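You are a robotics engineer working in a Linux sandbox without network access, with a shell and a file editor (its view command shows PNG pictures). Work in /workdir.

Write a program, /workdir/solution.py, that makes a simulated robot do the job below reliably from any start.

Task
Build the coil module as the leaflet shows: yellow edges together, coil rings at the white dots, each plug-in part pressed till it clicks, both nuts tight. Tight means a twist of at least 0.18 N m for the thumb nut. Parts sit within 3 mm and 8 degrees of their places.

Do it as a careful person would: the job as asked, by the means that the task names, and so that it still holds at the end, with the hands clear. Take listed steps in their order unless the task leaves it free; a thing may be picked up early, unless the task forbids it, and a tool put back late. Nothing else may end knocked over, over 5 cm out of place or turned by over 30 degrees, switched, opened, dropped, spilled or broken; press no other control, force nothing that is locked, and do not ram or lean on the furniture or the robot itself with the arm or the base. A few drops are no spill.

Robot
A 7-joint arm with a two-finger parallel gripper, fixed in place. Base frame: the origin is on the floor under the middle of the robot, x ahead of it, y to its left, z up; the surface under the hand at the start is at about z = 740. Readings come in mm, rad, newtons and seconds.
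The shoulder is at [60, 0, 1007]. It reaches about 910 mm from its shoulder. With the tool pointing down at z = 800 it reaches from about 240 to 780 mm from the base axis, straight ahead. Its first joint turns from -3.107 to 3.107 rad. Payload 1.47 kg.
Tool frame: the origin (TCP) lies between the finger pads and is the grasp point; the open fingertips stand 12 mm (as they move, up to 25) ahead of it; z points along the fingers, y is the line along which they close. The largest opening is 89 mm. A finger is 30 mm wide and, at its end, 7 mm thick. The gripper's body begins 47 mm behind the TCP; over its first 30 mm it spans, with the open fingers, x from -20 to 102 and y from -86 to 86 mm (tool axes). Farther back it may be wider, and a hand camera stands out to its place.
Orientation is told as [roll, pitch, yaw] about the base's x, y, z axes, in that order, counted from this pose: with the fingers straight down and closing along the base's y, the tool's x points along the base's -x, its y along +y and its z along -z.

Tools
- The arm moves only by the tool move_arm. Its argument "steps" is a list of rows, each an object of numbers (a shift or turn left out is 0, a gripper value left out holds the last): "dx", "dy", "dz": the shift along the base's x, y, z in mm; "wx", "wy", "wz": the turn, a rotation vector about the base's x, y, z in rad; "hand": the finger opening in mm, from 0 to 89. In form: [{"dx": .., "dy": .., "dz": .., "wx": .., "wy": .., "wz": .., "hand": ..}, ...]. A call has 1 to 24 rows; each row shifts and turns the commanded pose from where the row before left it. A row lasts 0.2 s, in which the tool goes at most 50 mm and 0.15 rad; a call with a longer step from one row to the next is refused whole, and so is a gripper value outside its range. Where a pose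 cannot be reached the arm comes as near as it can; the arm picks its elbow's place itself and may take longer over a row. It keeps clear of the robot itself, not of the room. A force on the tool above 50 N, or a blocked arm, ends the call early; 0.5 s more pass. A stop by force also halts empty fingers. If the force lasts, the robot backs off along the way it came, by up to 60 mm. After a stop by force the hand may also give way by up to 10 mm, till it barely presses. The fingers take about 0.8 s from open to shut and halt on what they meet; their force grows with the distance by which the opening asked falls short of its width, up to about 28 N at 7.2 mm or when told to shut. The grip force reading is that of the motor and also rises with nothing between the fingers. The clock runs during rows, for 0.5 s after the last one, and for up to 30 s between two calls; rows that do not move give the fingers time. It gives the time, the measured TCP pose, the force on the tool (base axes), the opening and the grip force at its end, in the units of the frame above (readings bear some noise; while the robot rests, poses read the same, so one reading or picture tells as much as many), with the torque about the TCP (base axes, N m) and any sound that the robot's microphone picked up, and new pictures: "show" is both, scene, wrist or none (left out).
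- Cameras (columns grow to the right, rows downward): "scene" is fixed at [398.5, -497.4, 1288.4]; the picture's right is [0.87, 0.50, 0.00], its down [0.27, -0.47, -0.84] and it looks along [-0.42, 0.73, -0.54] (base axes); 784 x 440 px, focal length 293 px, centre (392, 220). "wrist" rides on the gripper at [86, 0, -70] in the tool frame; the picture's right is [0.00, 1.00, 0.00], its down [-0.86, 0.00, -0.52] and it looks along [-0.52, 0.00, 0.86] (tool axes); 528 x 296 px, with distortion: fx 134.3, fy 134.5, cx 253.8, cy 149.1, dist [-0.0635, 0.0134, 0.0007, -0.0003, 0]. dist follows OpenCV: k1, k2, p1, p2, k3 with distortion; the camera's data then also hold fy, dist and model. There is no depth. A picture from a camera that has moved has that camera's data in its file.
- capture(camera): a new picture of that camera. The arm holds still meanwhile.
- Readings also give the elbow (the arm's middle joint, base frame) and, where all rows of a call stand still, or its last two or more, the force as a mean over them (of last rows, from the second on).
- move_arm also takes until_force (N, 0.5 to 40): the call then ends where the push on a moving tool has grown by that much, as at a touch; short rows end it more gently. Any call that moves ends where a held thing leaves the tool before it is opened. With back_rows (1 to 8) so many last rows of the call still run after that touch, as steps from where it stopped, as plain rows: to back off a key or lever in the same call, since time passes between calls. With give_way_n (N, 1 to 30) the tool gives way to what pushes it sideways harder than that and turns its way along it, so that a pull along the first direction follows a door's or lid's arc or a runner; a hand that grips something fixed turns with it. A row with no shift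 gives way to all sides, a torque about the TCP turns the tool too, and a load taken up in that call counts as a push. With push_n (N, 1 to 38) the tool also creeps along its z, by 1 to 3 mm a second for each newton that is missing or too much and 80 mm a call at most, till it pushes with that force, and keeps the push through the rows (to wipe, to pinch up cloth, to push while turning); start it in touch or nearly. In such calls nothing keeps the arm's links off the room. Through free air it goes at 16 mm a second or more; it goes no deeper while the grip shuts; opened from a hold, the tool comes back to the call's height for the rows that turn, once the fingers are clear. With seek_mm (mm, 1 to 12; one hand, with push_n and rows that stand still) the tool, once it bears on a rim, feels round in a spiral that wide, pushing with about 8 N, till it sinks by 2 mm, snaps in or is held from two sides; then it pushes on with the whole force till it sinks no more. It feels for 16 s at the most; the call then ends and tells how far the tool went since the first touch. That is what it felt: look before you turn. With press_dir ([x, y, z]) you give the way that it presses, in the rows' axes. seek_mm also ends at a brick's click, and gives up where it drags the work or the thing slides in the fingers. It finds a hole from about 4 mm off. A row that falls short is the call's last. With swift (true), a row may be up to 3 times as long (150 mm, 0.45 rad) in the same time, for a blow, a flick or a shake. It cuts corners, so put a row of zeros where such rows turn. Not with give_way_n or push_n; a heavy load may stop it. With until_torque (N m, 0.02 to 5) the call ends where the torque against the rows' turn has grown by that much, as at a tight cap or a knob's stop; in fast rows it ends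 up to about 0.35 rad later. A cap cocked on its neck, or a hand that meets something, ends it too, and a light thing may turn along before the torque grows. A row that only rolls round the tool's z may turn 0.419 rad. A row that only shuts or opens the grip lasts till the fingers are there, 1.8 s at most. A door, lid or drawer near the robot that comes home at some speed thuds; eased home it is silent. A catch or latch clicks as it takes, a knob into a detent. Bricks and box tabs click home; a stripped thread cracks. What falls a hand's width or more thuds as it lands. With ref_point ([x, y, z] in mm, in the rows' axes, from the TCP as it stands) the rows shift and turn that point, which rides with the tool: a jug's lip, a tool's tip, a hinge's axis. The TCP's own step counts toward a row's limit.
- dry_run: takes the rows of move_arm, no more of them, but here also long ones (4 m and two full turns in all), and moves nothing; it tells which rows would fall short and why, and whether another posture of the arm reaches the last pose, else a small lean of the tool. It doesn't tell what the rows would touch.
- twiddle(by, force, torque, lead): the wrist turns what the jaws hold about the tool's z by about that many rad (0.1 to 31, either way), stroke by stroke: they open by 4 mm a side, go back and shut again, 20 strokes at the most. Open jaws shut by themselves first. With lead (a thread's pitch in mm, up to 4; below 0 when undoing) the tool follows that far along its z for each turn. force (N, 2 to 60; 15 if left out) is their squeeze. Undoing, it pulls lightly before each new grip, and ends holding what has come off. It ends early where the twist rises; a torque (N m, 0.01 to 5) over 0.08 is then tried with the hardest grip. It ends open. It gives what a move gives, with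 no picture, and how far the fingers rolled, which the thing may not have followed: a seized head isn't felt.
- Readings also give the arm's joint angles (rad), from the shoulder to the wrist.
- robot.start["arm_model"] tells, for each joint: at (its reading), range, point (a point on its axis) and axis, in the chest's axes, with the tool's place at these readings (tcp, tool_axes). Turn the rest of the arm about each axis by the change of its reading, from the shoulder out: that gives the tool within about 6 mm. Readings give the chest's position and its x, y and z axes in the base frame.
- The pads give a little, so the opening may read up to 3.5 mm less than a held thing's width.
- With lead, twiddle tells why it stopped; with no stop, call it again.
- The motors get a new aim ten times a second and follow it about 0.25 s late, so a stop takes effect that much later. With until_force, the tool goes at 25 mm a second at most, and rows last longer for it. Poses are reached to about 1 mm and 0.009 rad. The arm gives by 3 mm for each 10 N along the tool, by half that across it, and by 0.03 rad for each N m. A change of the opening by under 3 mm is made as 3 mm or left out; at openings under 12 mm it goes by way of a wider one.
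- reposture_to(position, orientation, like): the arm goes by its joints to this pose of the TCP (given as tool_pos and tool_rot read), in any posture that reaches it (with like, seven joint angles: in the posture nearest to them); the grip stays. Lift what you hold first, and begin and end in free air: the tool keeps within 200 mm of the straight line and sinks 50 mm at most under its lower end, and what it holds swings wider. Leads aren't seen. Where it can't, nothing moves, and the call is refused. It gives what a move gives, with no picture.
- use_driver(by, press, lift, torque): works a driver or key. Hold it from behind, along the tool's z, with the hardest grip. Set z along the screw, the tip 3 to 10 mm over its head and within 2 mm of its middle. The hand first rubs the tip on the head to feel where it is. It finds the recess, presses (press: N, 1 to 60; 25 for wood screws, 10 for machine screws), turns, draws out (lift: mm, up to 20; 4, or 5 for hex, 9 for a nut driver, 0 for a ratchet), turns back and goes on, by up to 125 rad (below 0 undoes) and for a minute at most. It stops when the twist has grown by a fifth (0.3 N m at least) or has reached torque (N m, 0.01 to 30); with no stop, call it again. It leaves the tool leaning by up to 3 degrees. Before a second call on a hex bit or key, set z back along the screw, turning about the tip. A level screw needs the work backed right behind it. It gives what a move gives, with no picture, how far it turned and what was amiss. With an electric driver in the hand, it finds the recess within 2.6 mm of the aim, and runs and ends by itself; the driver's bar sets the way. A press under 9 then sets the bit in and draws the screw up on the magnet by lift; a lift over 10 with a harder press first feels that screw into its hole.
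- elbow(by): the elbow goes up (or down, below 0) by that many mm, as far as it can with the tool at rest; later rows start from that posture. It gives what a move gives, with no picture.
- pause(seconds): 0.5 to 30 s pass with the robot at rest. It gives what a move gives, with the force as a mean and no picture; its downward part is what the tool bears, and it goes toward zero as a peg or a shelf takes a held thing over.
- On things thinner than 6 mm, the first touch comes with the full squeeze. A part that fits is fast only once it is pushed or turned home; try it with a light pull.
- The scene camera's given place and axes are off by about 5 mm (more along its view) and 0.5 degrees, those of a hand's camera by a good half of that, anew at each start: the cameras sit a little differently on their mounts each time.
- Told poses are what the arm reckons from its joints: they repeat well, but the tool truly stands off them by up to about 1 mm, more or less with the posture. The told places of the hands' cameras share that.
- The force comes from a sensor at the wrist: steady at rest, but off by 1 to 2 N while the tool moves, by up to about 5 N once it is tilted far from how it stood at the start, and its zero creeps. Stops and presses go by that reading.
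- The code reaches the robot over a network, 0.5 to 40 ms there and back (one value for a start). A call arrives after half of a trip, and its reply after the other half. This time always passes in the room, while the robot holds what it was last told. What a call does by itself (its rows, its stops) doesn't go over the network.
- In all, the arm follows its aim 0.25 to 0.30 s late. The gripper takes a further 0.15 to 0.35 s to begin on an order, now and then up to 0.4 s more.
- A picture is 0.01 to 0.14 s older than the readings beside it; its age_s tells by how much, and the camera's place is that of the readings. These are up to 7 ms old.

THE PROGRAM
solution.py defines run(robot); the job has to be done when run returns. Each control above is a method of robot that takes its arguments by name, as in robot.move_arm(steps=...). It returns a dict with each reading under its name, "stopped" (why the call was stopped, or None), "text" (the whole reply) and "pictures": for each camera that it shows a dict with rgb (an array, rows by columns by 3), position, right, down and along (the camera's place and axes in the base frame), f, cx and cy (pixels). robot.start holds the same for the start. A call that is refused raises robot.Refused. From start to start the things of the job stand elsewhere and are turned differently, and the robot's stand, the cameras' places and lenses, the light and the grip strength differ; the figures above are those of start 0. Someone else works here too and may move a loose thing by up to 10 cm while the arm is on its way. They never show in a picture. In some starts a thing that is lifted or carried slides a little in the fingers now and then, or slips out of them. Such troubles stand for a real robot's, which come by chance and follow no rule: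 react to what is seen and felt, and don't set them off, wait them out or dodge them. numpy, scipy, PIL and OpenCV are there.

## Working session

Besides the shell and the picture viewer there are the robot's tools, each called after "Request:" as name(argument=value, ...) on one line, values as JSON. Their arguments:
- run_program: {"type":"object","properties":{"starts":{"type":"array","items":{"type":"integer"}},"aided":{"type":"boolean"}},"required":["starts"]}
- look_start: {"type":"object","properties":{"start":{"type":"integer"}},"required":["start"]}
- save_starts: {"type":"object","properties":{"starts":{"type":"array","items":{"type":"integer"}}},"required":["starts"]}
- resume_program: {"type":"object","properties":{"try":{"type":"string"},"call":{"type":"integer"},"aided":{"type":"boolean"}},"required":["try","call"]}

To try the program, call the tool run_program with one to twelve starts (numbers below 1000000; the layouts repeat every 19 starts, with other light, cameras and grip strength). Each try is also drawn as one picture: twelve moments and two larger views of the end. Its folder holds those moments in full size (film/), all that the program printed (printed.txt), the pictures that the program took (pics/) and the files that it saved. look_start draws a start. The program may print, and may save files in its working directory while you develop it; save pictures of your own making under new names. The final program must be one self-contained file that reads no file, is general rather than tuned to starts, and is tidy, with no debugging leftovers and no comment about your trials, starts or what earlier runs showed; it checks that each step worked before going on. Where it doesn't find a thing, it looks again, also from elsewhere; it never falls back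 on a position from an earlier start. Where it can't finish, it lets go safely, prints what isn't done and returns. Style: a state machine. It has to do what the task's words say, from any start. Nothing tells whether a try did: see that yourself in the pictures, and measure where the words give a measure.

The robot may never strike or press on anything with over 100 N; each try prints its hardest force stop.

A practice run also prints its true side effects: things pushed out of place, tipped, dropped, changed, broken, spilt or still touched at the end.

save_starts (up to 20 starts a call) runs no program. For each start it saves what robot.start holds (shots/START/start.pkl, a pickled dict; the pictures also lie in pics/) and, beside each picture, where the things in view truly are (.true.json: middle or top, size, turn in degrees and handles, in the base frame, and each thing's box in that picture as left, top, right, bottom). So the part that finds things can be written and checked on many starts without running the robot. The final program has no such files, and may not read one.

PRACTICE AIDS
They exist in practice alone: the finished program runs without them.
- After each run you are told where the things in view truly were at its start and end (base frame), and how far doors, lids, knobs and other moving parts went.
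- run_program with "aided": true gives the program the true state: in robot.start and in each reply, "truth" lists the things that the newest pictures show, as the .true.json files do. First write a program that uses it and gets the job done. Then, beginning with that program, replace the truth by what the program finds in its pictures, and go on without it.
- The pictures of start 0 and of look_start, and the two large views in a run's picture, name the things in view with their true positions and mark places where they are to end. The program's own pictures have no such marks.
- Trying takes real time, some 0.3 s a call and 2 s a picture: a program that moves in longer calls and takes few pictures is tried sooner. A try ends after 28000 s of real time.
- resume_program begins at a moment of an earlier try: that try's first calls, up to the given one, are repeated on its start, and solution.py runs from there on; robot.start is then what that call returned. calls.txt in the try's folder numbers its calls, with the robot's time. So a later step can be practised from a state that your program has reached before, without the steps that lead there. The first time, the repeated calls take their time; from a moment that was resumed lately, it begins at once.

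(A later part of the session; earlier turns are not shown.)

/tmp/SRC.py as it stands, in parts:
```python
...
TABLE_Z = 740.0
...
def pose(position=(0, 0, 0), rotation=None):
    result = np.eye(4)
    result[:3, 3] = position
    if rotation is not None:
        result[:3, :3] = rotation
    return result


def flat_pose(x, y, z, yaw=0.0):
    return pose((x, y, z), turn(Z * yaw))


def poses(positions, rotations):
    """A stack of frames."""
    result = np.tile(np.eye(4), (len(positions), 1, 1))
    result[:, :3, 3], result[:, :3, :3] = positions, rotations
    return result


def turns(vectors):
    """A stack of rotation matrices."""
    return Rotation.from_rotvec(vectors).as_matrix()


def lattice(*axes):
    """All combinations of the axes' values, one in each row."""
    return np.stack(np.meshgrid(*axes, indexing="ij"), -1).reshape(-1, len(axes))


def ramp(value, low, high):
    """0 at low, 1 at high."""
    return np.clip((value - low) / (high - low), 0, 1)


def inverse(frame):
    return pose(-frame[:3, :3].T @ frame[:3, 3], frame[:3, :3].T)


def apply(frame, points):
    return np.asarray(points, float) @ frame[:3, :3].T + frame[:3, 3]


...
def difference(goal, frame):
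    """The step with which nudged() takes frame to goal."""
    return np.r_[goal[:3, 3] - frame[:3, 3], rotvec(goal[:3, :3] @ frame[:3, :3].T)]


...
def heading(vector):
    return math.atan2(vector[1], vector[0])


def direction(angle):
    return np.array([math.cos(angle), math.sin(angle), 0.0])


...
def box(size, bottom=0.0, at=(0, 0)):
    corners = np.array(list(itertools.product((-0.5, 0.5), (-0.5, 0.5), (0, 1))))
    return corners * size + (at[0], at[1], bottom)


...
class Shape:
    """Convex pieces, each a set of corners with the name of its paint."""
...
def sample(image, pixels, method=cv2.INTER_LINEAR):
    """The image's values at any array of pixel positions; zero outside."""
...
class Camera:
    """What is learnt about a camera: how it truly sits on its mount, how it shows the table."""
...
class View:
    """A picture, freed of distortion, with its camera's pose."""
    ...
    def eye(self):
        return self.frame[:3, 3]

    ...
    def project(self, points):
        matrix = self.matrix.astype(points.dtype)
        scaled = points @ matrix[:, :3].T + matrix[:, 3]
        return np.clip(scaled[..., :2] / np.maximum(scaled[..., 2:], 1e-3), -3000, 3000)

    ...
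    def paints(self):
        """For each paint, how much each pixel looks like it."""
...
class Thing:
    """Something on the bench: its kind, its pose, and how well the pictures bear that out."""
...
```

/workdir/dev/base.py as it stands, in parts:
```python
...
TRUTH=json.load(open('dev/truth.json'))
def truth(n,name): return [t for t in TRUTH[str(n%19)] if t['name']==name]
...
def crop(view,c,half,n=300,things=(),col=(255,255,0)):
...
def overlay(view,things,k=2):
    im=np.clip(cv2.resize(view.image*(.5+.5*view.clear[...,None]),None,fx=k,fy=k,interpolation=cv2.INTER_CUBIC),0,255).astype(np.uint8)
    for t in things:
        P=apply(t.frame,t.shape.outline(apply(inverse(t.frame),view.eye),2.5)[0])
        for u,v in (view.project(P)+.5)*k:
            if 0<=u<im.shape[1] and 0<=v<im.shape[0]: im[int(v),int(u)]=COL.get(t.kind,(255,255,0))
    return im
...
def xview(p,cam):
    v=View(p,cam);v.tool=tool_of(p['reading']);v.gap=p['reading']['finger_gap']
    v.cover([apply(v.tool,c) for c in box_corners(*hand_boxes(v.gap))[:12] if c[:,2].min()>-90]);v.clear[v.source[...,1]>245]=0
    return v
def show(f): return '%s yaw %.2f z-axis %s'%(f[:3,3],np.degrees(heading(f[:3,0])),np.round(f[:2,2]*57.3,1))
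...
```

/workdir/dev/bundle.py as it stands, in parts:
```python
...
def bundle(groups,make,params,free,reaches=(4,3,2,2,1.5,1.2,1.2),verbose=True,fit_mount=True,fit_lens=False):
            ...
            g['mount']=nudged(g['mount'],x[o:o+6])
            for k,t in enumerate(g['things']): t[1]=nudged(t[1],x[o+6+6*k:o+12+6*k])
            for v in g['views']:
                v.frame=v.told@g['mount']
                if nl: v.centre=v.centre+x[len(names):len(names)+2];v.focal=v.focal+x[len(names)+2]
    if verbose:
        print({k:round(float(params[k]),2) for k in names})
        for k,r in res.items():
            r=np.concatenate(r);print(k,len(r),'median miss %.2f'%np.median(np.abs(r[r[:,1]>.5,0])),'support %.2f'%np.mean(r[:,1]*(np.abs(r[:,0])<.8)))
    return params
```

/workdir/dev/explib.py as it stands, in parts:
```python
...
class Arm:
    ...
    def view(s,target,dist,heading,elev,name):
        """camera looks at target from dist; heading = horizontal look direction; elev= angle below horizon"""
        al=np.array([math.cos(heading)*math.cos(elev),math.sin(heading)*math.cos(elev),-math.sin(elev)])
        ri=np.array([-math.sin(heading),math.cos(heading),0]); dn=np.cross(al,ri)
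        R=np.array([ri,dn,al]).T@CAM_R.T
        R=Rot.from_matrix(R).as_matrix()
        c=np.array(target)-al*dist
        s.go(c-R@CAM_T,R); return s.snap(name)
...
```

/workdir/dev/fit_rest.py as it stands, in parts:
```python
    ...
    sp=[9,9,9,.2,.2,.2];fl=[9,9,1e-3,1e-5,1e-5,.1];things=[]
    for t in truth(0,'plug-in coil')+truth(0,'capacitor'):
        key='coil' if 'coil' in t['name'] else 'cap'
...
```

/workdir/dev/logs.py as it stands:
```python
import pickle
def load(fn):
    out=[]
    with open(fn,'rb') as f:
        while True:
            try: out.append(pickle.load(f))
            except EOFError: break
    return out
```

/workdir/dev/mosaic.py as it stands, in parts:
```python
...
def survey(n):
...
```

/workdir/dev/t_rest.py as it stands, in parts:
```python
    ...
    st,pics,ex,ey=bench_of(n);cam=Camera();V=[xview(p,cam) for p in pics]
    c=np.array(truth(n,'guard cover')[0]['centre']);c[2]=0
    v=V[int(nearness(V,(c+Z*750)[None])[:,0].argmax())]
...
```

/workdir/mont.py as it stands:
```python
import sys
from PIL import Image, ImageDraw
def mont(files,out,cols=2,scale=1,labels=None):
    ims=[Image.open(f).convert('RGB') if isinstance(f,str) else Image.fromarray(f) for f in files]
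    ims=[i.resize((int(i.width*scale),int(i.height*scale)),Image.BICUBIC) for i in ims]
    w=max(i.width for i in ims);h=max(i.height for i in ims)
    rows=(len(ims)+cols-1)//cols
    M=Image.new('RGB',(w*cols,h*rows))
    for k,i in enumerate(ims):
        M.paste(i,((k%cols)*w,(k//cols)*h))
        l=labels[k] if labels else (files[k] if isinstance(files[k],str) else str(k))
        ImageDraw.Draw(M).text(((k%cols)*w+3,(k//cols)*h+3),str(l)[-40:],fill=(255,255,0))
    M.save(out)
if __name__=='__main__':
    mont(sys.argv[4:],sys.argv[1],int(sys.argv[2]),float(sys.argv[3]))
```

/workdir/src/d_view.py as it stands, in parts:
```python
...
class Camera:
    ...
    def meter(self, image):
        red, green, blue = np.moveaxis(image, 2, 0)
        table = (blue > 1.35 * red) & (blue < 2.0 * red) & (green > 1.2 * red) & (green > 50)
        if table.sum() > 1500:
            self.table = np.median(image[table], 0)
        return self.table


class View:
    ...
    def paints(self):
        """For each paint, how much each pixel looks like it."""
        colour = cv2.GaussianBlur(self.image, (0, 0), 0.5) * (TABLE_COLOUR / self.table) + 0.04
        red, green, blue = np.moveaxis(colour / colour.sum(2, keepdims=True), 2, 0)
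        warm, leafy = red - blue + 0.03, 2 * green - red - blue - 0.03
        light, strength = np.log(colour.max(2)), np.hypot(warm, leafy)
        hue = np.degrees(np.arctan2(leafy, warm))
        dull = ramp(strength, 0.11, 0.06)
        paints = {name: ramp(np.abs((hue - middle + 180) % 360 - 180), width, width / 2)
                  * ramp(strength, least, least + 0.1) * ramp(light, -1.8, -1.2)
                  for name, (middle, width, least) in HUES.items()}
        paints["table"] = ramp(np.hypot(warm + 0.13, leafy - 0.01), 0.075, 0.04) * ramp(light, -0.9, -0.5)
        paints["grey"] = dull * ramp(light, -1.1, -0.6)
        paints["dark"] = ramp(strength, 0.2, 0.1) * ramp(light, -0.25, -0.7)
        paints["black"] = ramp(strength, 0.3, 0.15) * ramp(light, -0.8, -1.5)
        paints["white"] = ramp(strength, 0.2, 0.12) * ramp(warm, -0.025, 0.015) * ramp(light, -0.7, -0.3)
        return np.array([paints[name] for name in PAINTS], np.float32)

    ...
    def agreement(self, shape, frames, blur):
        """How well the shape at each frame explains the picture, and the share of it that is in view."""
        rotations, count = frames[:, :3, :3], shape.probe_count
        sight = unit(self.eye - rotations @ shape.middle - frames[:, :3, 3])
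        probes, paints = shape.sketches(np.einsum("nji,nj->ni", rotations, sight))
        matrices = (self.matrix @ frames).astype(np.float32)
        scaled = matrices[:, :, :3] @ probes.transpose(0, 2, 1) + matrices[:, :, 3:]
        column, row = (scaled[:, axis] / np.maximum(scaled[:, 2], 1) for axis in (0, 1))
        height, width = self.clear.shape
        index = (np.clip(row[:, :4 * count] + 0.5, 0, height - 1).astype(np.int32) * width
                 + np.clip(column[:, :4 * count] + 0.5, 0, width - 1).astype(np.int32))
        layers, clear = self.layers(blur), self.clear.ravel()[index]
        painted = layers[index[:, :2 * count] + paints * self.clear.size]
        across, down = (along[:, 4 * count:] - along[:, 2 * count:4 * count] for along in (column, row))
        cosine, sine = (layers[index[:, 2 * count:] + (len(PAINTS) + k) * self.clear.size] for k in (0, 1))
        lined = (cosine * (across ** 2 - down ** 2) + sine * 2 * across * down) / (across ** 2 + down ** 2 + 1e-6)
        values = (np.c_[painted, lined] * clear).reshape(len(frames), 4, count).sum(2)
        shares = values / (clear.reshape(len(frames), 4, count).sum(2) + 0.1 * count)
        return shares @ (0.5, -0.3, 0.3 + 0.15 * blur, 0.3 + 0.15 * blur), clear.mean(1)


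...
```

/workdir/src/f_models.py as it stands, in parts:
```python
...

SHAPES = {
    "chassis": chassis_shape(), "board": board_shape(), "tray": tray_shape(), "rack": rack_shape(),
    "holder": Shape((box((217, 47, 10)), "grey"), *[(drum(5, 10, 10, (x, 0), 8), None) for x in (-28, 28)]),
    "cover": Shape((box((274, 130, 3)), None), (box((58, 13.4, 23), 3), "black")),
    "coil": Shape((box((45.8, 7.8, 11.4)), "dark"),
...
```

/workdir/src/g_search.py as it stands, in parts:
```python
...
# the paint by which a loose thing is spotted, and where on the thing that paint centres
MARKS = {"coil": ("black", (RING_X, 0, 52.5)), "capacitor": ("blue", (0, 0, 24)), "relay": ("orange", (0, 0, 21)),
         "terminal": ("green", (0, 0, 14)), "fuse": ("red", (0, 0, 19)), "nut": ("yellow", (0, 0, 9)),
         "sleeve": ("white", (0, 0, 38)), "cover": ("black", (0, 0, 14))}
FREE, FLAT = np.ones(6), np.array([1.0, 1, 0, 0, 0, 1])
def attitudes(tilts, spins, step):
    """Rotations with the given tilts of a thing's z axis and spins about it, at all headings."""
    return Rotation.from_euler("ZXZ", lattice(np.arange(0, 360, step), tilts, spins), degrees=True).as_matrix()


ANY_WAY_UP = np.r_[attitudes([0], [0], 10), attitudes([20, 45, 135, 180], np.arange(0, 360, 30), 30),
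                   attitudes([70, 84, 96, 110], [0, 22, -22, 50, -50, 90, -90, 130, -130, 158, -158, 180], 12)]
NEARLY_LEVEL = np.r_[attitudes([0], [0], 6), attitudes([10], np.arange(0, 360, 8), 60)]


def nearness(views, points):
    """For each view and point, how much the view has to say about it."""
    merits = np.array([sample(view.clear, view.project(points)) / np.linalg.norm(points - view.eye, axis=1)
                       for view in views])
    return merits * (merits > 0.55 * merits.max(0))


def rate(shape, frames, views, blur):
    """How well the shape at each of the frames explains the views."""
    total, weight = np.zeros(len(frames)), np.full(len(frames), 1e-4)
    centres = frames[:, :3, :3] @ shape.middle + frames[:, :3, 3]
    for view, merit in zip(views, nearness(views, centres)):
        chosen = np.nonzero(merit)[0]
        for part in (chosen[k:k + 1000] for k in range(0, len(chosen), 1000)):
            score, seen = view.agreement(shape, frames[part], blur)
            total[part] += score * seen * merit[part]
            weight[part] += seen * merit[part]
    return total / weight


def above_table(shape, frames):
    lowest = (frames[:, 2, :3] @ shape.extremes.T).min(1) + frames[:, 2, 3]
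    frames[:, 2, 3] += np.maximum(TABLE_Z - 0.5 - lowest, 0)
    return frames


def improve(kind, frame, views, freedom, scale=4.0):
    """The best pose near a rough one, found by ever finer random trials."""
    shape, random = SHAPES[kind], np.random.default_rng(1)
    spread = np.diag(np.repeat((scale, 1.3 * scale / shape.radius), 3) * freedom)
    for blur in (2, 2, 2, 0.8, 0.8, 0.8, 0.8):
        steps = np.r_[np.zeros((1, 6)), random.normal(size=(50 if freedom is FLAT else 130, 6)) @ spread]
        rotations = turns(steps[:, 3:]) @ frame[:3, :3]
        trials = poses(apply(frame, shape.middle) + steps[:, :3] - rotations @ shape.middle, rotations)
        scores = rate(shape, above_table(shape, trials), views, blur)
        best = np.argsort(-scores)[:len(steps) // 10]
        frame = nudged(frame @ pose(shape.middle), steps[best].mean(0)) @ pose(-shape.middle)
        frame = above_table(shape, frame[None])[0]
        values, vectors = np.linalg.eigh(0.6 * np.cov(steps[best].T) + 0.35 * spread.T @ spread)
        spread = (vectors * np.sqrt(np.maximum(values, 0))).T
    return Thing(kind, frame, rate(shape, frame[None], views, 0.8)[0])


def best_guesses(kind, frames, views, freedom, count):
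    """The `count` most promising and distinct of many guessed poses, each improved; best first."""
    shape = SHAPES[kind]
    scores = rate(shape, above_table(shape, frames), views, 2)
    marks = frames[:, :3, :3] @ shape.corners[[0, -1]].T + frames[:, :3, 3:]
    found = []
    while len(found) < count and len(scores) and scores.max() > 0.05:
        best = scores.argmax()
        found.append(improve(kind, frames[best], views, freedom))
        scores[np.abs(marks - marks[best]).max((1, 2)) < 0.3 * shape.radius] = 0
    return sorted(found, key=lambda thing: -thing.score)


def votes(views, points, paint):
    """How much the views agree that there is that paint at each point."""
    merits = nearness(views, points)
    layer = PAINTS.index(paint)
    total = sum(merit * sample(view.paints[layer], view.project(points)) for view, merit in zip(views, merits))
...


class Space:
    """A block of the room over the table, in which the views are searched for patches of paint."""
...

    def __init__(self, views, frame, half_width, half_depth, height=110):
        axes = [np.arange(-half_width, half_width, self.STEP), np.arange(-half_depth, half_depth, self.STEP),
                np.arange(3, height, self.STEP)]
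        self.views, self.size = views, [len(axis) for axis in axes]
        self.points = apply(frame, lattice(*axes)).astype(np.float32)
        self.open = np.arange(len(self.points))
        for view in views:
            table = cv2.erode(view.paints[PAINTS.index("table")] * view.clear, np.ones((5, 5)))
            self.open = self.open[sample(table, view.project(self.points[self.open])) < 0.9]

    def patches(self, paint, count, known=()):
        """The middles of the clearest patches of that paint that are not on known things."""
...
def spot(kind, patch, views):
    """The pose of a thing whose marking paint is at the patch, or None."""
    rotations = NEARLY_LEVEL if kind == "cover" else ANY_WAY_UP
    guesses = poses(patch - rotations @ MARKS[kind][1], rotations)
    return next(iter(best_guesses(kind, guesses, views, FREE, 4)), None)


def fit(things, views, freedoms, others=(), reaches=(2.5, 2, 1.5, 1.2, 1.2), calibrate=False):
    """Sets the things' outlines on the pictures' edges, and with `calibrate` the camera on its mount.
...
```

```bash
cd /workdir && python - <<'E'
s=open('src/f_models.py').read()
s=s.replace('''SHAPES = {
''','''def rest_shape(width, depth):
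    return Shape((box((width, depth, 10)), "grey"),
                 *[(box((10, depth, 9), 10, (side * (width / 2 - 15), 0)), "grey") for side in (-1, 1)])


SHAPES = {
    "board rest": rest_shape(176, 140), "cover rest": rest_shape(178, 120),
    "leaflet": Shape((np.r_[box((420, 2, 0))[::2], box((420, 2, 0), 268, (0, 130))[::2]], "white")),
''')
open('src/f_models.py','w').write(s)
E
cat >> src/g_search.py <<'E'


def find_bench(views):
    """A frame at the middle of the bench's front edge, y to the back, and the bench's half width."""
    axis = np.arange(-1000, 1000, 6.0)
    points = lattice(axis, axis, [TABLE_Z])
    table = np.max([sample(view.paints[0] * view.clear, view.project(points)) for view in views], 0) > 0.5
    table = ndimage.binary_opening(table.reshape(len(axis), -1), np.ones((4, 4)))
    labels = ndimage.label(ndimage.binary_closing(table, np.ones((9, 9))))[0]
    points = points[(labels == np.bincount(labels.ravel())[1:].argmax() + 1).ravel() & table.ravel()]
    angles = np.radians(np.arange(-180, 180, 0.5))
    depths = points[::3, :2] @ np.array([np.cos(angles), np.sin(angles)])
    fronts = np.percentile(depths, 0.3, axis=0)
    best = ((depths < fronts + 30).sum(0) * (fronts > 100)).argmax()
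    frame = flat_pose(*(direction(angles[best]) * fronts[best])[:2], TABLE_Z, angles[best] - math.pi / 2)
    local = apply(inverse(frame), points)
    left, right = np.percentile(local[local[:, 1] < 250, 0], (0.3, 99.7))
    return frame @ pose(((left + right) / 2, 0, 0)), (right - left) / 2


def find_plate(kind, views, frame, half_width, half_depth, headings, paint, level=0.0):
    """The likeliest pose of a big flat thing round the frame."""
    shape = SHAPES[kind]
    spots = apply(frame, lattice(np.arange(-half_width, half_width, 9), np.arange(-half_depth, half_depth, 9), [level]))
    spots = spots[votes(views, spots + 8 * Z, paint) > 0.3] if paint else spots
    yaws = heading(frame[:3, 0]) + np.radians(headings)
    guesses = poses(np.repeat(spots, len(yaws), 0), np.tile(turns(np.outer(yaws, Z)), (len(spots), 1, 1)))
    return next(iter(best_guesses(kind, guesses, views, FREE if level else FLAT, 4)), None)
E
cat > dev/t_plates.py <<'E'
exec(open('dev/base.py').read())
ims=[];out={}
for n in map(int,sys.argv[1:]):
    st,pics=survey(n);cam=Camera();V=[xview(p,cam) for p in pics];t=time.time()
    B,hw=find_bench([View(p,Camera()) for p in st['pictures'].values()]+V);print(n,show(B),hw,'%.1f'%(time.time()-t))
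    mid=B@pose((0,250,0));T={}
    for kind,paint,hs,level in(('chassis','grey',np.arange(-48,49,6),0),('rack','grey',np.arange(-48,49,6),0),('tray','grey',np.arange(-48,49,6),0),('holder','grey',np.arange(-48,49,6),0),('board','black',np.arange(0,360,6),17)):
        t=time.time();x=find_plate(kind,V,mid,hw,250,hs,paint if kind!='board' else None,level) if kind!='board' else find_plate(kind,V,mid,hw,250,hs,'green',level)
        T[kind]=x;print('  ',kind,show(inverse(B)@x.frame),'%.2f'%x.score,'%.1fs'%(time.time()-t))
    print('   truth',[(np.round(apply(inverse(B),t['centre'])),round(t['yaw']-np.degrees(heading(B[:3,0])))) for k in('module chassis','circuit board') for t in truth(n,k)])
E
export OMP_NUM_THREADS=1; python dev/t_plates.py 12 16
```

```text
12 [255.5 234.5 740. ] yaw -45.00 z-axis [0. 0.] 596.0910165402595 3.7
   chassis [  4.27 259.35   0.  ] yaw -1.52 z-axis [0. 0.] 0.72 6.9s
   rack [-298.91  152.19    0.  ] yaw 2.48 z-axis [0. 0.] 0.62 5.1s
   tray [280.15 114.19   0.  ] yaw -0.05 z-axis [0. 0.] 0.65 5.2s
   holder [ -8.8  110.35   0.  ] yaw -5.87 z-axis [ 0. -0.] 0.62 5.3s
   board [-390.52  366.27   19.3 ] yaw 15.03 z-axis [0.2 0.1] 0.73 5.6s
   truth [(array([  6., 256.,  56.]), -2), (array([-389.,  364.,   36.]), 15)]
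16 [ 974. -220.  740.] yaw 90.00 z-axis [0. 0.] 756.0 4.4
   chassis [735.   491.12   0.  ] yaw 48.65 z-axis [0. 0.] 0.58 5.4s
   rack [385.35 418.31   0.  ] yaw 45.52 z-axis [0. 0.] 0.42 6.0s
   tray [406.36 440.29   0.  ] yaw 44.95 z-axis [0. 0.] 0.57 6.0s
   holder [171.78 394.81   0.  ] yaw 44.45 z-axis [0. 0.] 0.42 5.4s
   board [754.87 230.02  10.94] yaw -141.36 z-axis [ 0.6 -3.1] 0.16 0.7s
   truth [(array([730., 495.,  56.]), -131), (array([1025.,  720.,   36.]), -237)]
```

```bash
cd /workdir && cat > dev/t_bench.py <<'E'
exec(open('dev/base.py').read())
ims=[]
for n in range(19):
    st,pics=survey(n);V=[View(p,Camera()) for p in st['pictures'].values()]
    B,hw=find_bench(V);cam=Camera();B2,hw2=find_bench([xview(p,cam) for p in pics])
    print(n,show(B)[:34],round(hw),'|',show(B2)[:34],round(hw2),[v.table.round() for v in V])
    if n in(16,1,4): ims+=[np.dstack([v.image[...,0]*(1-v.paints[0]),v.image[...,1],v.image[...,2]]).clip(0,255).astype(np.uint8) for v in V]
mont(ims,'v/a.png',2,.6)
E
export OMP_NUM_THREADS=1; python dev/t_bench.py
```

```text
0 [246.5 243.5 740. ] yaw -45.00 z-a 609 | [261.5 228.5 740. ] yaw -45.00 z-a 605 [array([ 84., 119., 142.], dtype=float32), array([ 94., 135., 163.], dtype=float32)]
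1 [288.5 189.5 740. ] yaw -45.00 z-a 443 | [192.5 297.5 740. ] yaw -45.00 z-a 609 [array([112., 149., 168.], dtype=float32), array([ 75., 105., 122.], dtype=float32)]
2 [240.34 231.66 740.  ] yaw -45.00  605 | [261.01 228.99 740.  ] yaw -45.00  600 [array([100., 137., 153.], dtype=float32), array([104., 139., 157.], dtype=float32)]
3 [216.5 273.5 740. ] yaw -45.00 z-a 592 | [219.5 270.5 740. ] yaw -45.00 z-a 600 [array([115., 156., 173.], dtype=float32), array([121., 165., 185.], dtype=float32)]
4 [338.99 -89.35 740.  ] yaw -89.50  619 | [350. -67. 740.] yaw -90.00 z-axis 591 [array([ 79., 114., 133.], dtype=float32), array([ 95., 136., 163.], dtype=float32)]
5 [219.47 197.37 740.  ] yaw -45.50  594 | [225.5 192.5 740. ] yaw -45.00 z-a 609 [array([ 90., 124., 149.], dtype=float32), array([ 88., 123., 148.], dtype=float32)]
6 [221. 263. 740.] yaw -45.00 z-axis 602 | [213.5 276.5 740. ] yaw -45.00 z-a 605 [array([ 90., 123., 142.], dtype=float32), array([ 84., 121., 140.], dtype=float32)]
7 [270.5 357.5 740. ] yaw -45.00 z-a 617 | [290. 344. 740.] yaw -45.00 z-axis 594 [array([ 73., 103., 127.], dtype=float32), array([ 94., 128., 151.], dtype=float32)]
8 [293.21 267.85 740.  ] yaw -46.00  589 | [291.5 270.5 740. ] yaw -45.00 z-a 609 [array([ 99., 136., 160.], dtype=float32), array([108., 147., 172.], dtype=float32)]
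9 [236.56 307.44 740.  ] yaw -45.00  606 | [257.61 306.98 740.  ] yaw -44.50  592 [array([ 88., 120., 139.], dtype=float32), array([ 95., 127., 144.], dtype=float32)]
10 [192.5 303.5 740. ] yaw -45.00 z-a 596 | [186.51 300.51 740.  ] yaw -45.00  598 [array([107., 152., 177.], dtype=float32), array([111., 151., 174.], dtype=float32)]
11 [218. 182. 740.] yaw -45.00 z-axis 594 | [209. 203. 740.] yaw -45.00 z-axis 607 [array([110., 156., 186.], dtype=float32), array([128., 179., 213.], dtype=float32)]
12 [258.5 231.5 740. ] yaw -45.00 z-a 592 | [258.5 237.5 740. ] yaw -45.00 z-a 596 [array([ 82., 116., 137.], dtype=float32), array([ 90., 121., 137.], dtype=float32)]
13 [260. 296. 740.] yaw -45.00 z-axis 590 | [255.5 306.5 740. ] yaw -45.00 z-a 592 [array([107., 145., 163.], dtype=float32), array([121., 162., 179.], dtype=float32)]
14 [327.5 162.5 740. ] yaw -45.00 z-a 549 | [291.5 198.5 740. ] yaw -45.00 z-a 588 [array([ 86., 125., 148.], dtype=float32), array([113., 155., 178.], dtype=float32)]
15 [120.5 291.5 740. ] yaw -45.00 z-a 583 | [117.5 306.5 740. ] yaw -45.00 z-a 592 [array([109., 152., 176.], dtype=float32), array([108., 151., 175.], dtype=float32)]
16 [316.7   78.43 740.  ] yaw -23.50  669 | [261.5 300.5 740. ] yaw -45.00 z-a 600 [array([ 83., 113., 130.], dtype=float32), array([ 74., 101., 109.], dtype=float32)]
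17 [291.63 198.37 740.  ] yaw -45.00  596 | [288.5 201.5 740. ] yaw -45.00 z-a 600 [array([ 84., 118., 138.], dtype=float32), array([ 85., 118., 140.], dtype=float32)]
18 [224. 272. 740.] yaw -45.00 z-axis 594 | [225.5 270.5 740. ] yaw -45.00 z-a 592 [array([ 84., 119., 140.], dtype=float32), array([ 86., 122., 141.], dtype=float32)]
```

```bash
cd /workdir && python - <<'E'
s=open('src/d_view.py').read()
s=s.replace('''        table = (blue > 1.35 * red) & (blue < 2.0 * red) & (green > 1.2 * red) & (green > 50)
        if table.sum() > 1500:
            self.table = np.median(image[table], 0)
''','''        table = (blue > 1.38 * red) & (blue < 2.0 * red) & (green > 1.2 * red) & (blue > 1.07 * green) & (green > 50)
        if table.sum() > 1500:
            self.table = np.median(image[table & (blue >= np.percentile(blue[table], 35))], 0)
''')
s=s.replace('''ramp(np.hypot(warm + 0.13, leafy - 0.01), 0.075, 0.04)''','''ramp(np.hypot(warm + 0.13, 1.4 * (leafy - 0.01)), 0.075, 0.04)''')
open('src/d_view.py','w').write(s)
E
export OMP_NUM_THREADS=1; python dev/t_bench.py | sed 's/, dtype=float32//g;s/array//g' | sed -n '2p;5p;8p;15,18p'
```

```text
1 [288.5 189.5 740. ] yaw -45.00 z-a 443 | [192.5 297.5 740. ] yaw -45.00 z-a 609 [([117., 157., 177.]), ([ 80., 112., 129.])]
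4 [341.2  -83.41 740.  ] yaw -89.50  613 | [350. -67. 740.] yaw -90.00 z-axis 591 [([100., 151., 181.]), ([101., 146., 173.])]
7 [269. 359. 740.] yaw -45.00 z-axis 615 | [290. 344. 740.] yaw -45.00 z-axis 594 [([ 77., 108., 132.]), ([ 97., 133., 157.])]
14 [329. 167. 740.] yaw -45.00 z-axis 552 | [291.5 198.5 740. ] yaw -45.00 z-a 588 [([ 90., 131., 154.]), ([119., 163., 187.])]
15 [120.5 291.5 740. ] yaw -45.00 z-a 583 | [117.5 306.5 740. ] yaw -45.00 z-a 592 [([117., 163., 190.]), ([115., 159., 185.])]
16 [261.5 300.5 740. ] yaw -45.00 z-a 600 | [258.76 303.24 740.  ] yaw -45.00  596 [([ 87., 121., 138.]), ([ 87., 135., 164.])]
17 [291.5 198.5 740. ] yaw -45.00 z-a 596 | [288.5 201.5 740. ] yaw -45.00 z-a 600 [([ 90., 127., 146.]), ([ 90., 126., 148.])]
```

View /workdir/v/a.png

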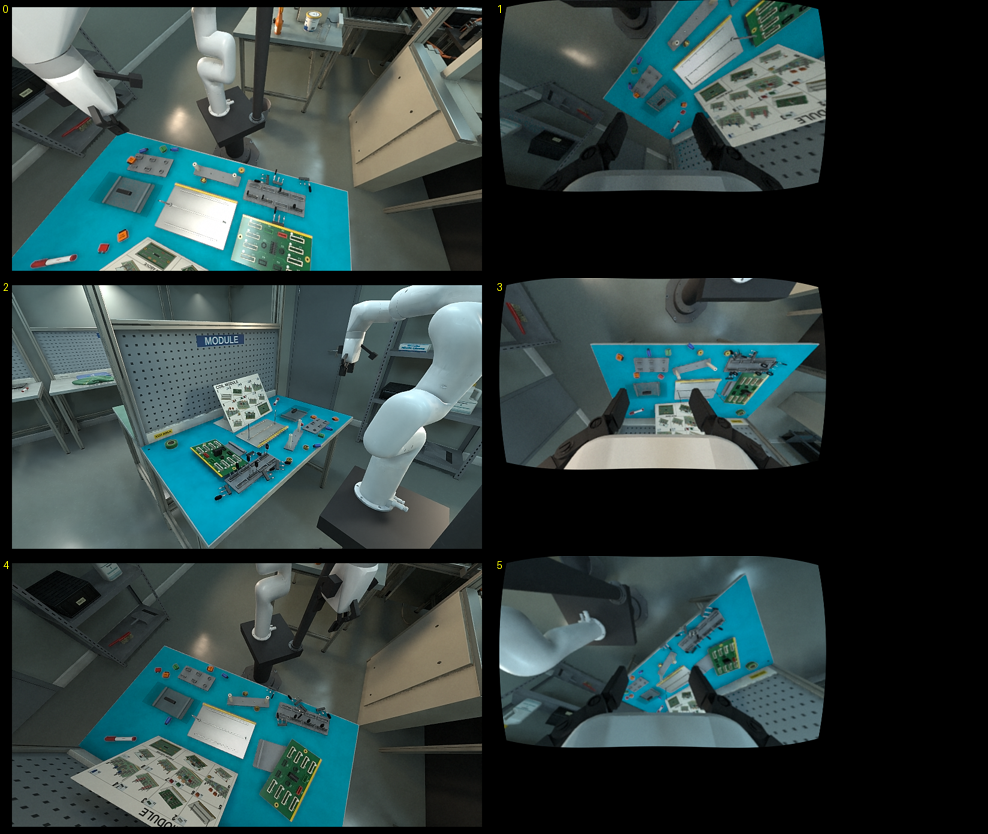

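```bash
cd /workdir && sed -i 's/np.ones((9, 9))))\[0\]/np.ones((17, 17))))[0]/' src/g_search.py && cat > dev/t_stock.py <<'E'
exec(open('dev/base.py').read())
COUNTS={'cover':1,'sleeve':2,'capacitor':2,'relay':2,'terminal':1,'fuse':1,'nut':2,'coil':8}
NAMES={'coil':'plug-in coil','sleeve':'spacer sleeve','cover':'guard cover','board':'circuit board','chassis':'module chassis','relay':'relay','capacitor':'capacitor'}
for n in map(int,sys.argv[1:]):
    st,pics=survey(n);cam=Camera();V=[xview(p,cam) for p in pics];t0=time.time()
    B,hw=find_bench(V);mid=B@pose((0,250,0));hs=np.arange(-48,49,6)
    T=[find_plate(k,V,mid,hw,250,hs,'grey') for k in('chassis','rack','tray','holder')]
    T.append(find_plate('board',V,mid,hw,250,np.arange(0,360,6),'green',17))
    s=fit(T,V,[FLAT]*4+[FREE],T,reaches=(3,3,2.5,2,1.5,1.2,1.2),calibrate=True)
    T.append(find_plate('leaflet',V,B@pose((0,450,0)),300,150,np.arange(-30,31,5),None))
    print(n,'plates',[round(x.score,2) for x in T],'support %.2f'%s,'mount',difference(cam.mount,np.eye(4))*[1,1,1,57,57,57],'leaflet',show(inverse(B)@T[-1].frame)[:36],'%.0fs'%(time.time()-t0));t0=time.time()
    S=Space(V,B@pose((0,300,0)),hw,330);msg=''
    for kind,count in COUNTS.items():
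        P=S.patches(MARKS[kind][0],count+(5 if kind in('coil','cover') else 2),T)
        if kind=='cover': P=S.patches('dark',40,T)
        F=sorted(filter(None,(spot(kind,p,V) for p in P)),key=lambda x:-x.score);keep=[];rest=[]
        for x in F:
            if any(np.linalg.norm(apply(x.frame,MARKS[kind][1])-apply(y.frame,MARKS[kind][1]))<(8 if kind=='coil' else 15) for y in keep): continue
            (keep if len(keep)<count else rest).append(x)
        T+=keep;msg+=' %s %s/%s'%(kind[:4],' '.join('%.0f'%(100*x.score) for x in keep),'%.0f'%(100*rest[0].score) if rest else '')
    print('  ',msg,'%.0fs'%(time.time()-t0))
    msg=''
    for k,name in NAMES.items():
        mine=[x for x in T if x.kind==k]
        d=[min([np.linalg.norm(x.centre-t['centre']) for x in mine]+[999]) for t in truth(n,name)]
        if d: msg+=' %s %s'%(k[:4],' '.join('%.0f'%e for e in sorted(d)))
    print('   err',msg,flush=True)
    pickle.dump((B,hw,cam.mount,[(x.kind,x.frame,x.score) for x in T]),open('dev/stock%d.pkl'%n,'wb'))
E
export OMP_NUM_THREADS=1; python dev/t_stock.py 12 > /tmp/a.txt & python dev/t_stock.py 16 ; wait; cat /tmp/a.txt
```

```text
16 plates [np.float64(0.76), np.float64(0.55), np.float64(0.67), np.float64(0.63), np.float64(0.71), np.float64(0.31)] support 0.41 mount [-1.01  2.66 -0.96  0.17  0.06 -0.19] leaflet [178.14 300.4    0.  ] yaw 26.34 z-a 34s
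    cove 42/36 slee 56 41/39 capa 63 63/36 rela 71 70/25 term 67/43 fuse 62/62 nut 65 51/47 coil 58 54 53 51 51 48 46 46/45 79s
   err  coil 1 2 36 40 51 94 107 132 slee 329 361 cove 780 boar 0 chas 1 rela 1 capa 1 2
12 plates [np.float64(0.71), np.float64(0.62), np.float64(0.65), np.float64(0.62), np.float64(0.72), np.float64(0.33)] support 0.50 mount [ 1.44  2.19  1.09 -0.14 -0.11 -0.02] leaflet [-253.48  318.38    0.  ] yaw 15.73  38s
    cove 48/47 slee 60 57/41 capa 70 70/31 rela 72 68/42 term 44/36 fuse 64/63 nut 71 70/43 coil 60 59 58 54 52 51 51 49/48 83s
   err  coil 1 1 1 1 2 2 4 82 slee 350 443 cove 461 boar 0 chas 1 rela 4 capa 1 1
```

```bash
cd /workdir && cat >> dev/base.py <<'E'
def stock(n):
    B,hw,m,T=pickle.load(open('dev/stock%d.pkl'%n,'rb'));st,pics=survey(n);cam=Camera();cam.mount=m
    return st,B,hw,[Thing(*t) for t in T],[xview(p,cam) for p in pics]
E
export OMP_NUM_THREADS=1; python - <<'E'
exec(open('dev/base.py').read())
st,B,hw,T,V=stock(16)
for x in T: print(x.kind,apply(inverse(B),x.centre).round(),round(x.score,2),x.frame[2,2].round(2),end=' | ')
print();print([(t['name'][:9],apply(inverse(B),t['centre']).round()) for t in TRUTH['16']])
mont([overlay(V[i],T)[:480] for i in (1,9)],'v/a.png',1,1.2)
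E
```

```text
chassis [  8. 302.  57.] 0.76 1.0 | rack [-334.   81.    9.] 0.55 1.0 | tray [276. 111.   9.] 0.67 1.0 | holder [-49. 119.  10.] 0.63 1.0 | board [-358.  351.   36.] 0.71 1.0 | leaflet [149. 359. 134.] 0.31 1.0 | cover [-423.   31.   99.] 0.42 0.98 | sleeve [-107.  445.   17.] 0.56 -0.13 | sleeve [-36. 476.  29.] 0.41 0.48 | capacitor [273. 380.   9.] 0.63 0.02 | capacitor [135.  35.  10.] 0.63 0.2 | relay [446. 165.   6.] 0.71 0.02 | relay [238.  28.   7.] 0.7 0.04 | terminal [425. 101.   7.] 0.67 0.01 | fuse [508. 162.   5.] 0.62 -0.0 | nut [-104.  133.   10.] 0.65 0.73 | nut [-15.  85.  14.] 0.51 -0.98 | coil [-355.   94.   92.] 0.58 -0.58 | coil [-304.  107.   78.] 0.54 -1.0 | coil [-415.  100.   81.] 0.53 -0.42 | coil [-353.   93.  101.] 0.51 -1.0 | coil [-41.  13. 120.] 0.51 -0.4 | coil [-306.   59.   18.] 0.48 0.06 | coil [-263.   -3.    9.] 0.46 0.14 | coil [-214.   44.  130.] 0.46 -0.77 | 
[('module ch', array([ 10., 302.,  56.])), ('circuit b', array([-358.,  351.,   36.])), ('spacer sl', array([-133.,   86.,   48.])), ('spacer sl', array([ 36., 150.,  48.])), ('guard cov', array([311., 287.,  32.])), ('plug-in c', array([-420.,   18.,   12.])), ('plug-in c', array([-304.,   59.,   19.])), ('plug-in c', array([-263.,   -5.,    7.])), ('plug-in c', array([-133.,   18.,    7.])), ('plug-in c', array([-427.,   98.,   43.])), ('plug-in c', array([-366.,  103.,   43.])), ('plug-in c', array([-304.,  108.,   43.])), ('plug-in c', array([-239.,  134.,   16.])), ('capacitor', array([274., 380.,   9.])), ('capacitor', array([135.,  33.,   9.])), ('relay', array([447., 165.,   6.]))]
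```

View /workdir/v/a.png

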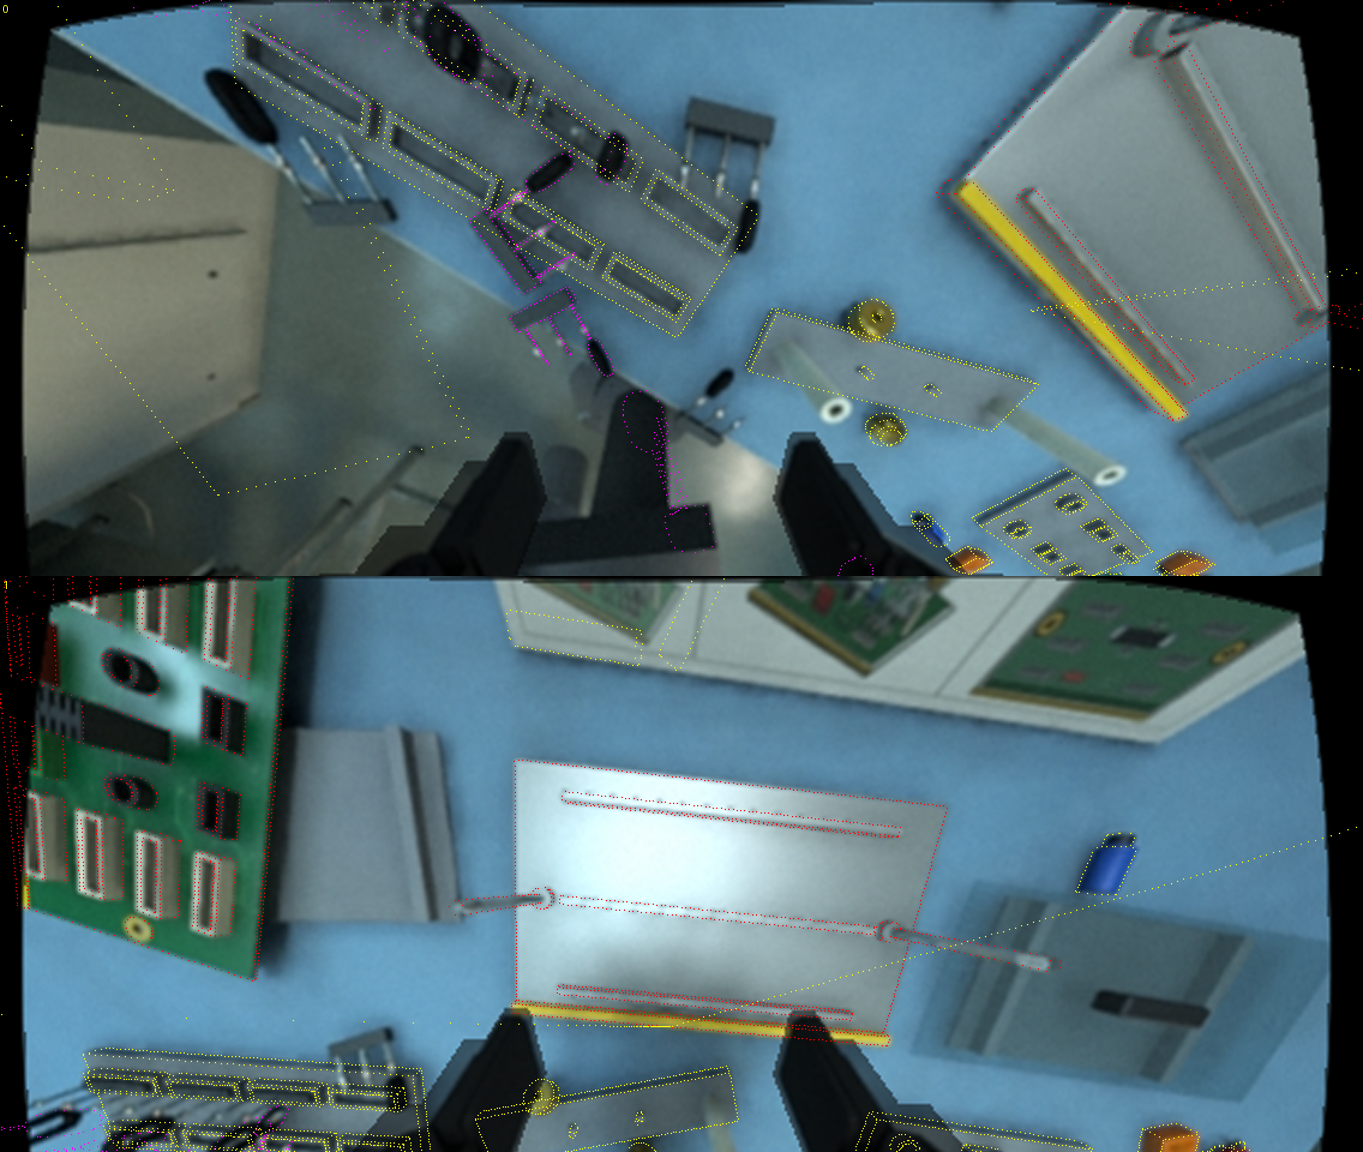

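```bash
cd /workdir && python - <<'E'
s=open('src/g_search.py').read()
s=s.replace('''    merits = np.array([sample(view.clear, view.project(points)) / np.linalg.norm(points - view.eye, axis=1)
                       for view in views])
    return merits * (merits > 0.55 * merits.max(0))''','''    merits = np.array([sample(view.clear, view.project(points)) / np.linalg.norm(points - view.eye, axis=1)
                       for view in views])
    return merits * (merits > np.minimum(0.7 * merits.max(0), 1 / 370))''')
s=s.replace('''    total, weight = np.zeros(len(frames)), np.full(len(frames), 1e-4)
    centres = frames[:, :3, :3] @ shape.middle + frames[:, :3, 3]
    for view, merit in zip(views, nearness(views, centres)):''','''    merits = nearness(views, frames[:, :3, :3] @ shape.middle + frames[:, :3, 3])
    total, weight = np.zeros(len(frames)), 0.25 * merits.max(0) + 1e-9
    for view, merit in zip(views, merits):''')
s=s.replace('''def above_table(shape, frames):
    lowest = (frames[:, 2, :3] @ shape.extremes.T).min(1) + frames[:, 2, 3]
    frames[:, 2, 3] += np.maximum(TABLE_Z - 0.5 - lowest, 0)
    return frames
''','''def grounded(shape, frames, highest):
    """The frames, raised or lowered till the shape's foot is between the table and that height over it."""
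    foot = (frames[:, 2, :3] @ shape.extremes.T).min(1) + frames[:, 2, 3] - TABLE_Z
    frames[:, 2, 3] += np.clip(foot, -0.5, highest) - foot
    return frames
''')
s=s.replace("def improve(kind, frame, views, freedom, scale=4.0):","def improve(kind, frame, views, freedom, scale=4.0, highest=20):")
s=s.replace("above_table(shape, trials)","grounded(shape, trials, highest)").replace("above_table(shape, frame[None])","grounded(shape, frame[None], highest)")
s=s.replace("def best_guesses(kind, frames, views, freedom, count):","def best_guesses(kind, frames, views, freedom, count, highest=20):")
s=s.replace("above_table(shape, frames)","grounded(shape, frames, highest)").replace("improve(kind, frames[best], views, freedom)","improve(kind, frames[best], views, freedom, highest=highest)")
s=s.replace('''    guesses = poses(patch - rotations @ MARKS[kind][1], rotations)
''','''    guesses = poses(patch - rotations @ MARKS[kind][1], rotations)
    guesses = guesses[np.abs(grounded(SHAPES[kind], guesses.copy(), 20) - guesses)[:, 2, 3] < 8]
''')
s=s.replace("half_depth, height=110)","half_depth, height=85)")
s=s.replace("spots[votes(views, spots + 8 * Z, paint) > 0.3] if paint else spots","spots[votes(views, spots + shape.middle[2] ** 0.5 * 2 * Z, paint) > 0.3]")
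s=s.replace("def find_plate(kind, views, frame, half_width, half_depth, headings, paint, level=0.0):","def find_plate(kind, views, frame, half_width, half_depth, headings):")
s=s.replace('''    shape = SHAPES[kind]
    spots = apply(frame, lattice(np.arange(-half_width, half_width, 9), np.arange(-half_depth, half_depth, 9), [level]))
    spots = spots[votes(views, spots + shape.middle[2] ** 0.5 * 2 * Z, paint) > 0.3]
''','''    paint, mark = MARKS[kind]
    level = 16 if kind in ("board", "cover") else 0
    spots = apply(frame, lattice(np.arange(-half_width, half_width, 8), np.arange(-half_depth, half_depth, 8), [level]))
    spots = spots[votes(views, spots + mark[2] * Z, paint) > 0.4]
''')
s=s.replace('''"cover": ("black", (0, 0, 14))}''','''"cover": ("dark", (0, 0, 18)), "board": ("dark", (0, 0, 18)),
         **{kind: ("grey", (0, 0, 10)) for kind in ("chassis", "rack", "tray", "holder", "board rest", "cover rest")},
         "leaflet foot": ("grey", (0, 0, 15))}''')
s=s.replace('''    rotations = NEARLY_LEVEL if kind == "cover" else ANY_WAY_UP
    guesses = poses(patch - rotations @ MARKS[kind][1], rotations)''','''    guesses = poses(patch - ANY_WAY_UP @ MARKS[kind][1], ANY_WAY_UP)''')
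s=s.replace("NEARLY_LEVEL = np.r_[attitudes([0], [0], 6), attitudes([10], np.arange(0, 360, 8), 60)]\n","")
open('src/g_search.py','w').write(s)
s=open('src/f_models.py').read()
s=s.replace('''    "leaflet": Shape((np.r_[box((420, 2, 0))[::2], box((420, 2, 0), 268, (0, 130))[::2]], "white")),''','''    "leaflet": leaflet_shape(268), "leaflet foot": leaflet_shape(30),''')
s=s.replace('''SHAPES = {''','''def leaflet_shape(height):
    return Shape((np.r_[box((420, 2, 0))[::2], box((420, 2, 0), height, (0, 0.5 * height))[::2]], "grey"))


SHAPES = {''')
s=s.replace('(box((58, 13.4, 23), 3), "black")','(box((58, 13.4, 23), 3), "dark")')
open('src/f_models.py','w').write(s)
s=open('src/d_view.py').read()
s=s.replace("(0.5, -0.3, 0.3","(0.5, -0.45, 0.3")
open('src/d_view.py','w').write(s)
s=open('dev/t_stock.py').read()
s=s.replace("hs,'grey')","hs)").replace(",'green',17))","))\n    T.append(find_plate('cover',V,mid+0,hw,250,np.arange(0,180,5)))")
s=s.replace("[FLAT]*4+[FREE]","[FLAT]*4+[FREE]*2").replace("T.append(find_plate('leaflet',V,B@pose((0,450,0)),300,150,np.arange(-30,31,5),None))","T.append(find_plate('leaflet foot',V,B@pose((0,450,0)),300,150,np.arange(-30,31,3)));T[-1]=Thing('leaflet',T[-1].frame,T[-1].score)")
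s=s.replace("'cover':1,","").replace("[round(x.score,2) for x in T]","[round(100*x.score) for x in T]")
open('dev/t_stock.py','w').write(s)
E
export OMP_NUM_THREADS=1; python dev/t_stock.py 12 > /tmp/a.txt & python dev/t_stock.py 16 ; wait; cat /tmp/a.txt
```

```text
16 plates [68, 47, 61, 57, 63, 47, 43] support 0.39 mount [-0.73  3.12 -0.87  0.21  0.04 -0.21] leaflet [ 75.97 371.32  -0.  ] yaw 3.71 z-ax 34s
    slee 38 37/26 capa 57 55/30 rela 65 63/ term 59/36 fuse 58/51 nut 59 48/41 coil 42 41 41 40 37 37 34 29/28 42s
   err  coil 1 1 1 1 2 2 16 82 slee 300 382 cove 1 boar 0 chas 1 rela 1 capa 1 1
12 plates [64, 53, 58, 57, 66, 55, 40] support 0.49 mount [ 1.48  2.12  1.1  -0.16 -0.12 -0.02] leaflet [ -6.22 456.5    0.  ] yaw -0.69 z-a 42s
    slee 48 43/40 capa 65 65/ rela 68 66/ term 35/ fuse 57/56 nut 65 64/33 coil 54 51 50 50 47 45 43 40/34 46s
   err  coil 1 1 1 1 2 2 2 4 slee 346 360 cove 1 boar 0 chas 1 rela 2 capa 1 1
```

```bash
cd /workdir && export OMP_NUM_THREADS=1; python - <<'E'
exec(open('dev/base.py').read())
ims=[]
def bestv(V,c,k):
    m=nearness(V,np.array(c)[None])[:,0];return [V[i] for i in np.argsort(-m)[:k]]
for n in (12,16):
    st,B,hw,T,V=stock(n)
    for x in T:
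        if x.kind in('sleeve','terminal'): print(x.kind,apply(inverse(B),x.centre).round(),round(x.score,2),x.frame[2,2].round(2))
    for t in truth(n,'spacer sleeve'):
        x=improve('sleeve',pose(np.array(t['centre'])-38*Z),V,FREE);print(' true',x.score,x.centre-t['centre'],[votes(V,(np.array(t['centre'])+z*Z)[None],'white')[0].round(2) for z in(-20,0,20,35)])
    if n==12:
        x=[x for x in T if x.kind=='terminal'][0];ims+=[crop(v,x.centre,35,250,[x]) for v in bestv(V,x.centre,3)]
        x=[x for x in T if x.kind=='fuse'][0];ims+=[crop(v,x.centre,35,250,[x]) for v in bestv(V,x.centre,3)]
    else:
        for t in truth(n,'plug-in coil'):
            d=min(np.linalg.norm(x.centre-t['centre']) for x in T if x.kind=='coil')
            if d>5: print(apply(inverse(B),t['centre']).round(),t);ims+=[crop(v,t['centre'],55,250,[x for x in T if x.kind=='coil']) for v in bestv(V,t['centre'],3)]
mont(ims,'v/a.png',6,1)
E
```

```text
sleeve [-172.  451.   28.] 0.48 0.02
sleeve [ 49. 452.  20.] 0.43 -0.08
terminal [-471.  306.   39.] 0.35 0.54
 true 0.562853938657323 [-0.53 -0.99 -0.35] [np.float64(0.88), np.float64(0.94), np.float64(0.63), np.float64(0.41)]
 true 0.5662699244578361 [-1.4  -0.57  0.13] [np.float64(0.95), np.float64(0.97), np.float64(0.96), np.float64(0.47)]
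sleeve [ 80. 446.  29.] 0.38 0.62
sleeve [-27. 452.  10.] 0.37 -0.03
terminal [425. 101.   7.] 0.59 -0.01
 true 0.5502441083230174 [ 1.17 -0.65  0.05] [np.float64(0.6), np.float64(0.69), np.float64(0.77), np.float64(0.7)]
 true 0.5772803285652228 [-0.28  0.23  0.12] [np.float64(0.86), np.float64(0.93), np.float64(0.9), np.float64(0.62)]
[-304.  108.   43.] {'name': 'plug-in coil', 'centre': [120.0, 595.0, 783.0], 'size': [46.0, 17.0, 67.0], 'yaw': -40.0, 'tilt': 0, 'foot_top_z': [750.0, 817.0]}
[-239.  134.   16.] {'name': 'plug-in coil', 'centre': [185.0, 567.0, 756.0], 'size': [46.0, 17.0, 67.0], 'yaw': -19.0, 'tilt': 71, 'foot_top_z': [736.0, 776.0]}
```

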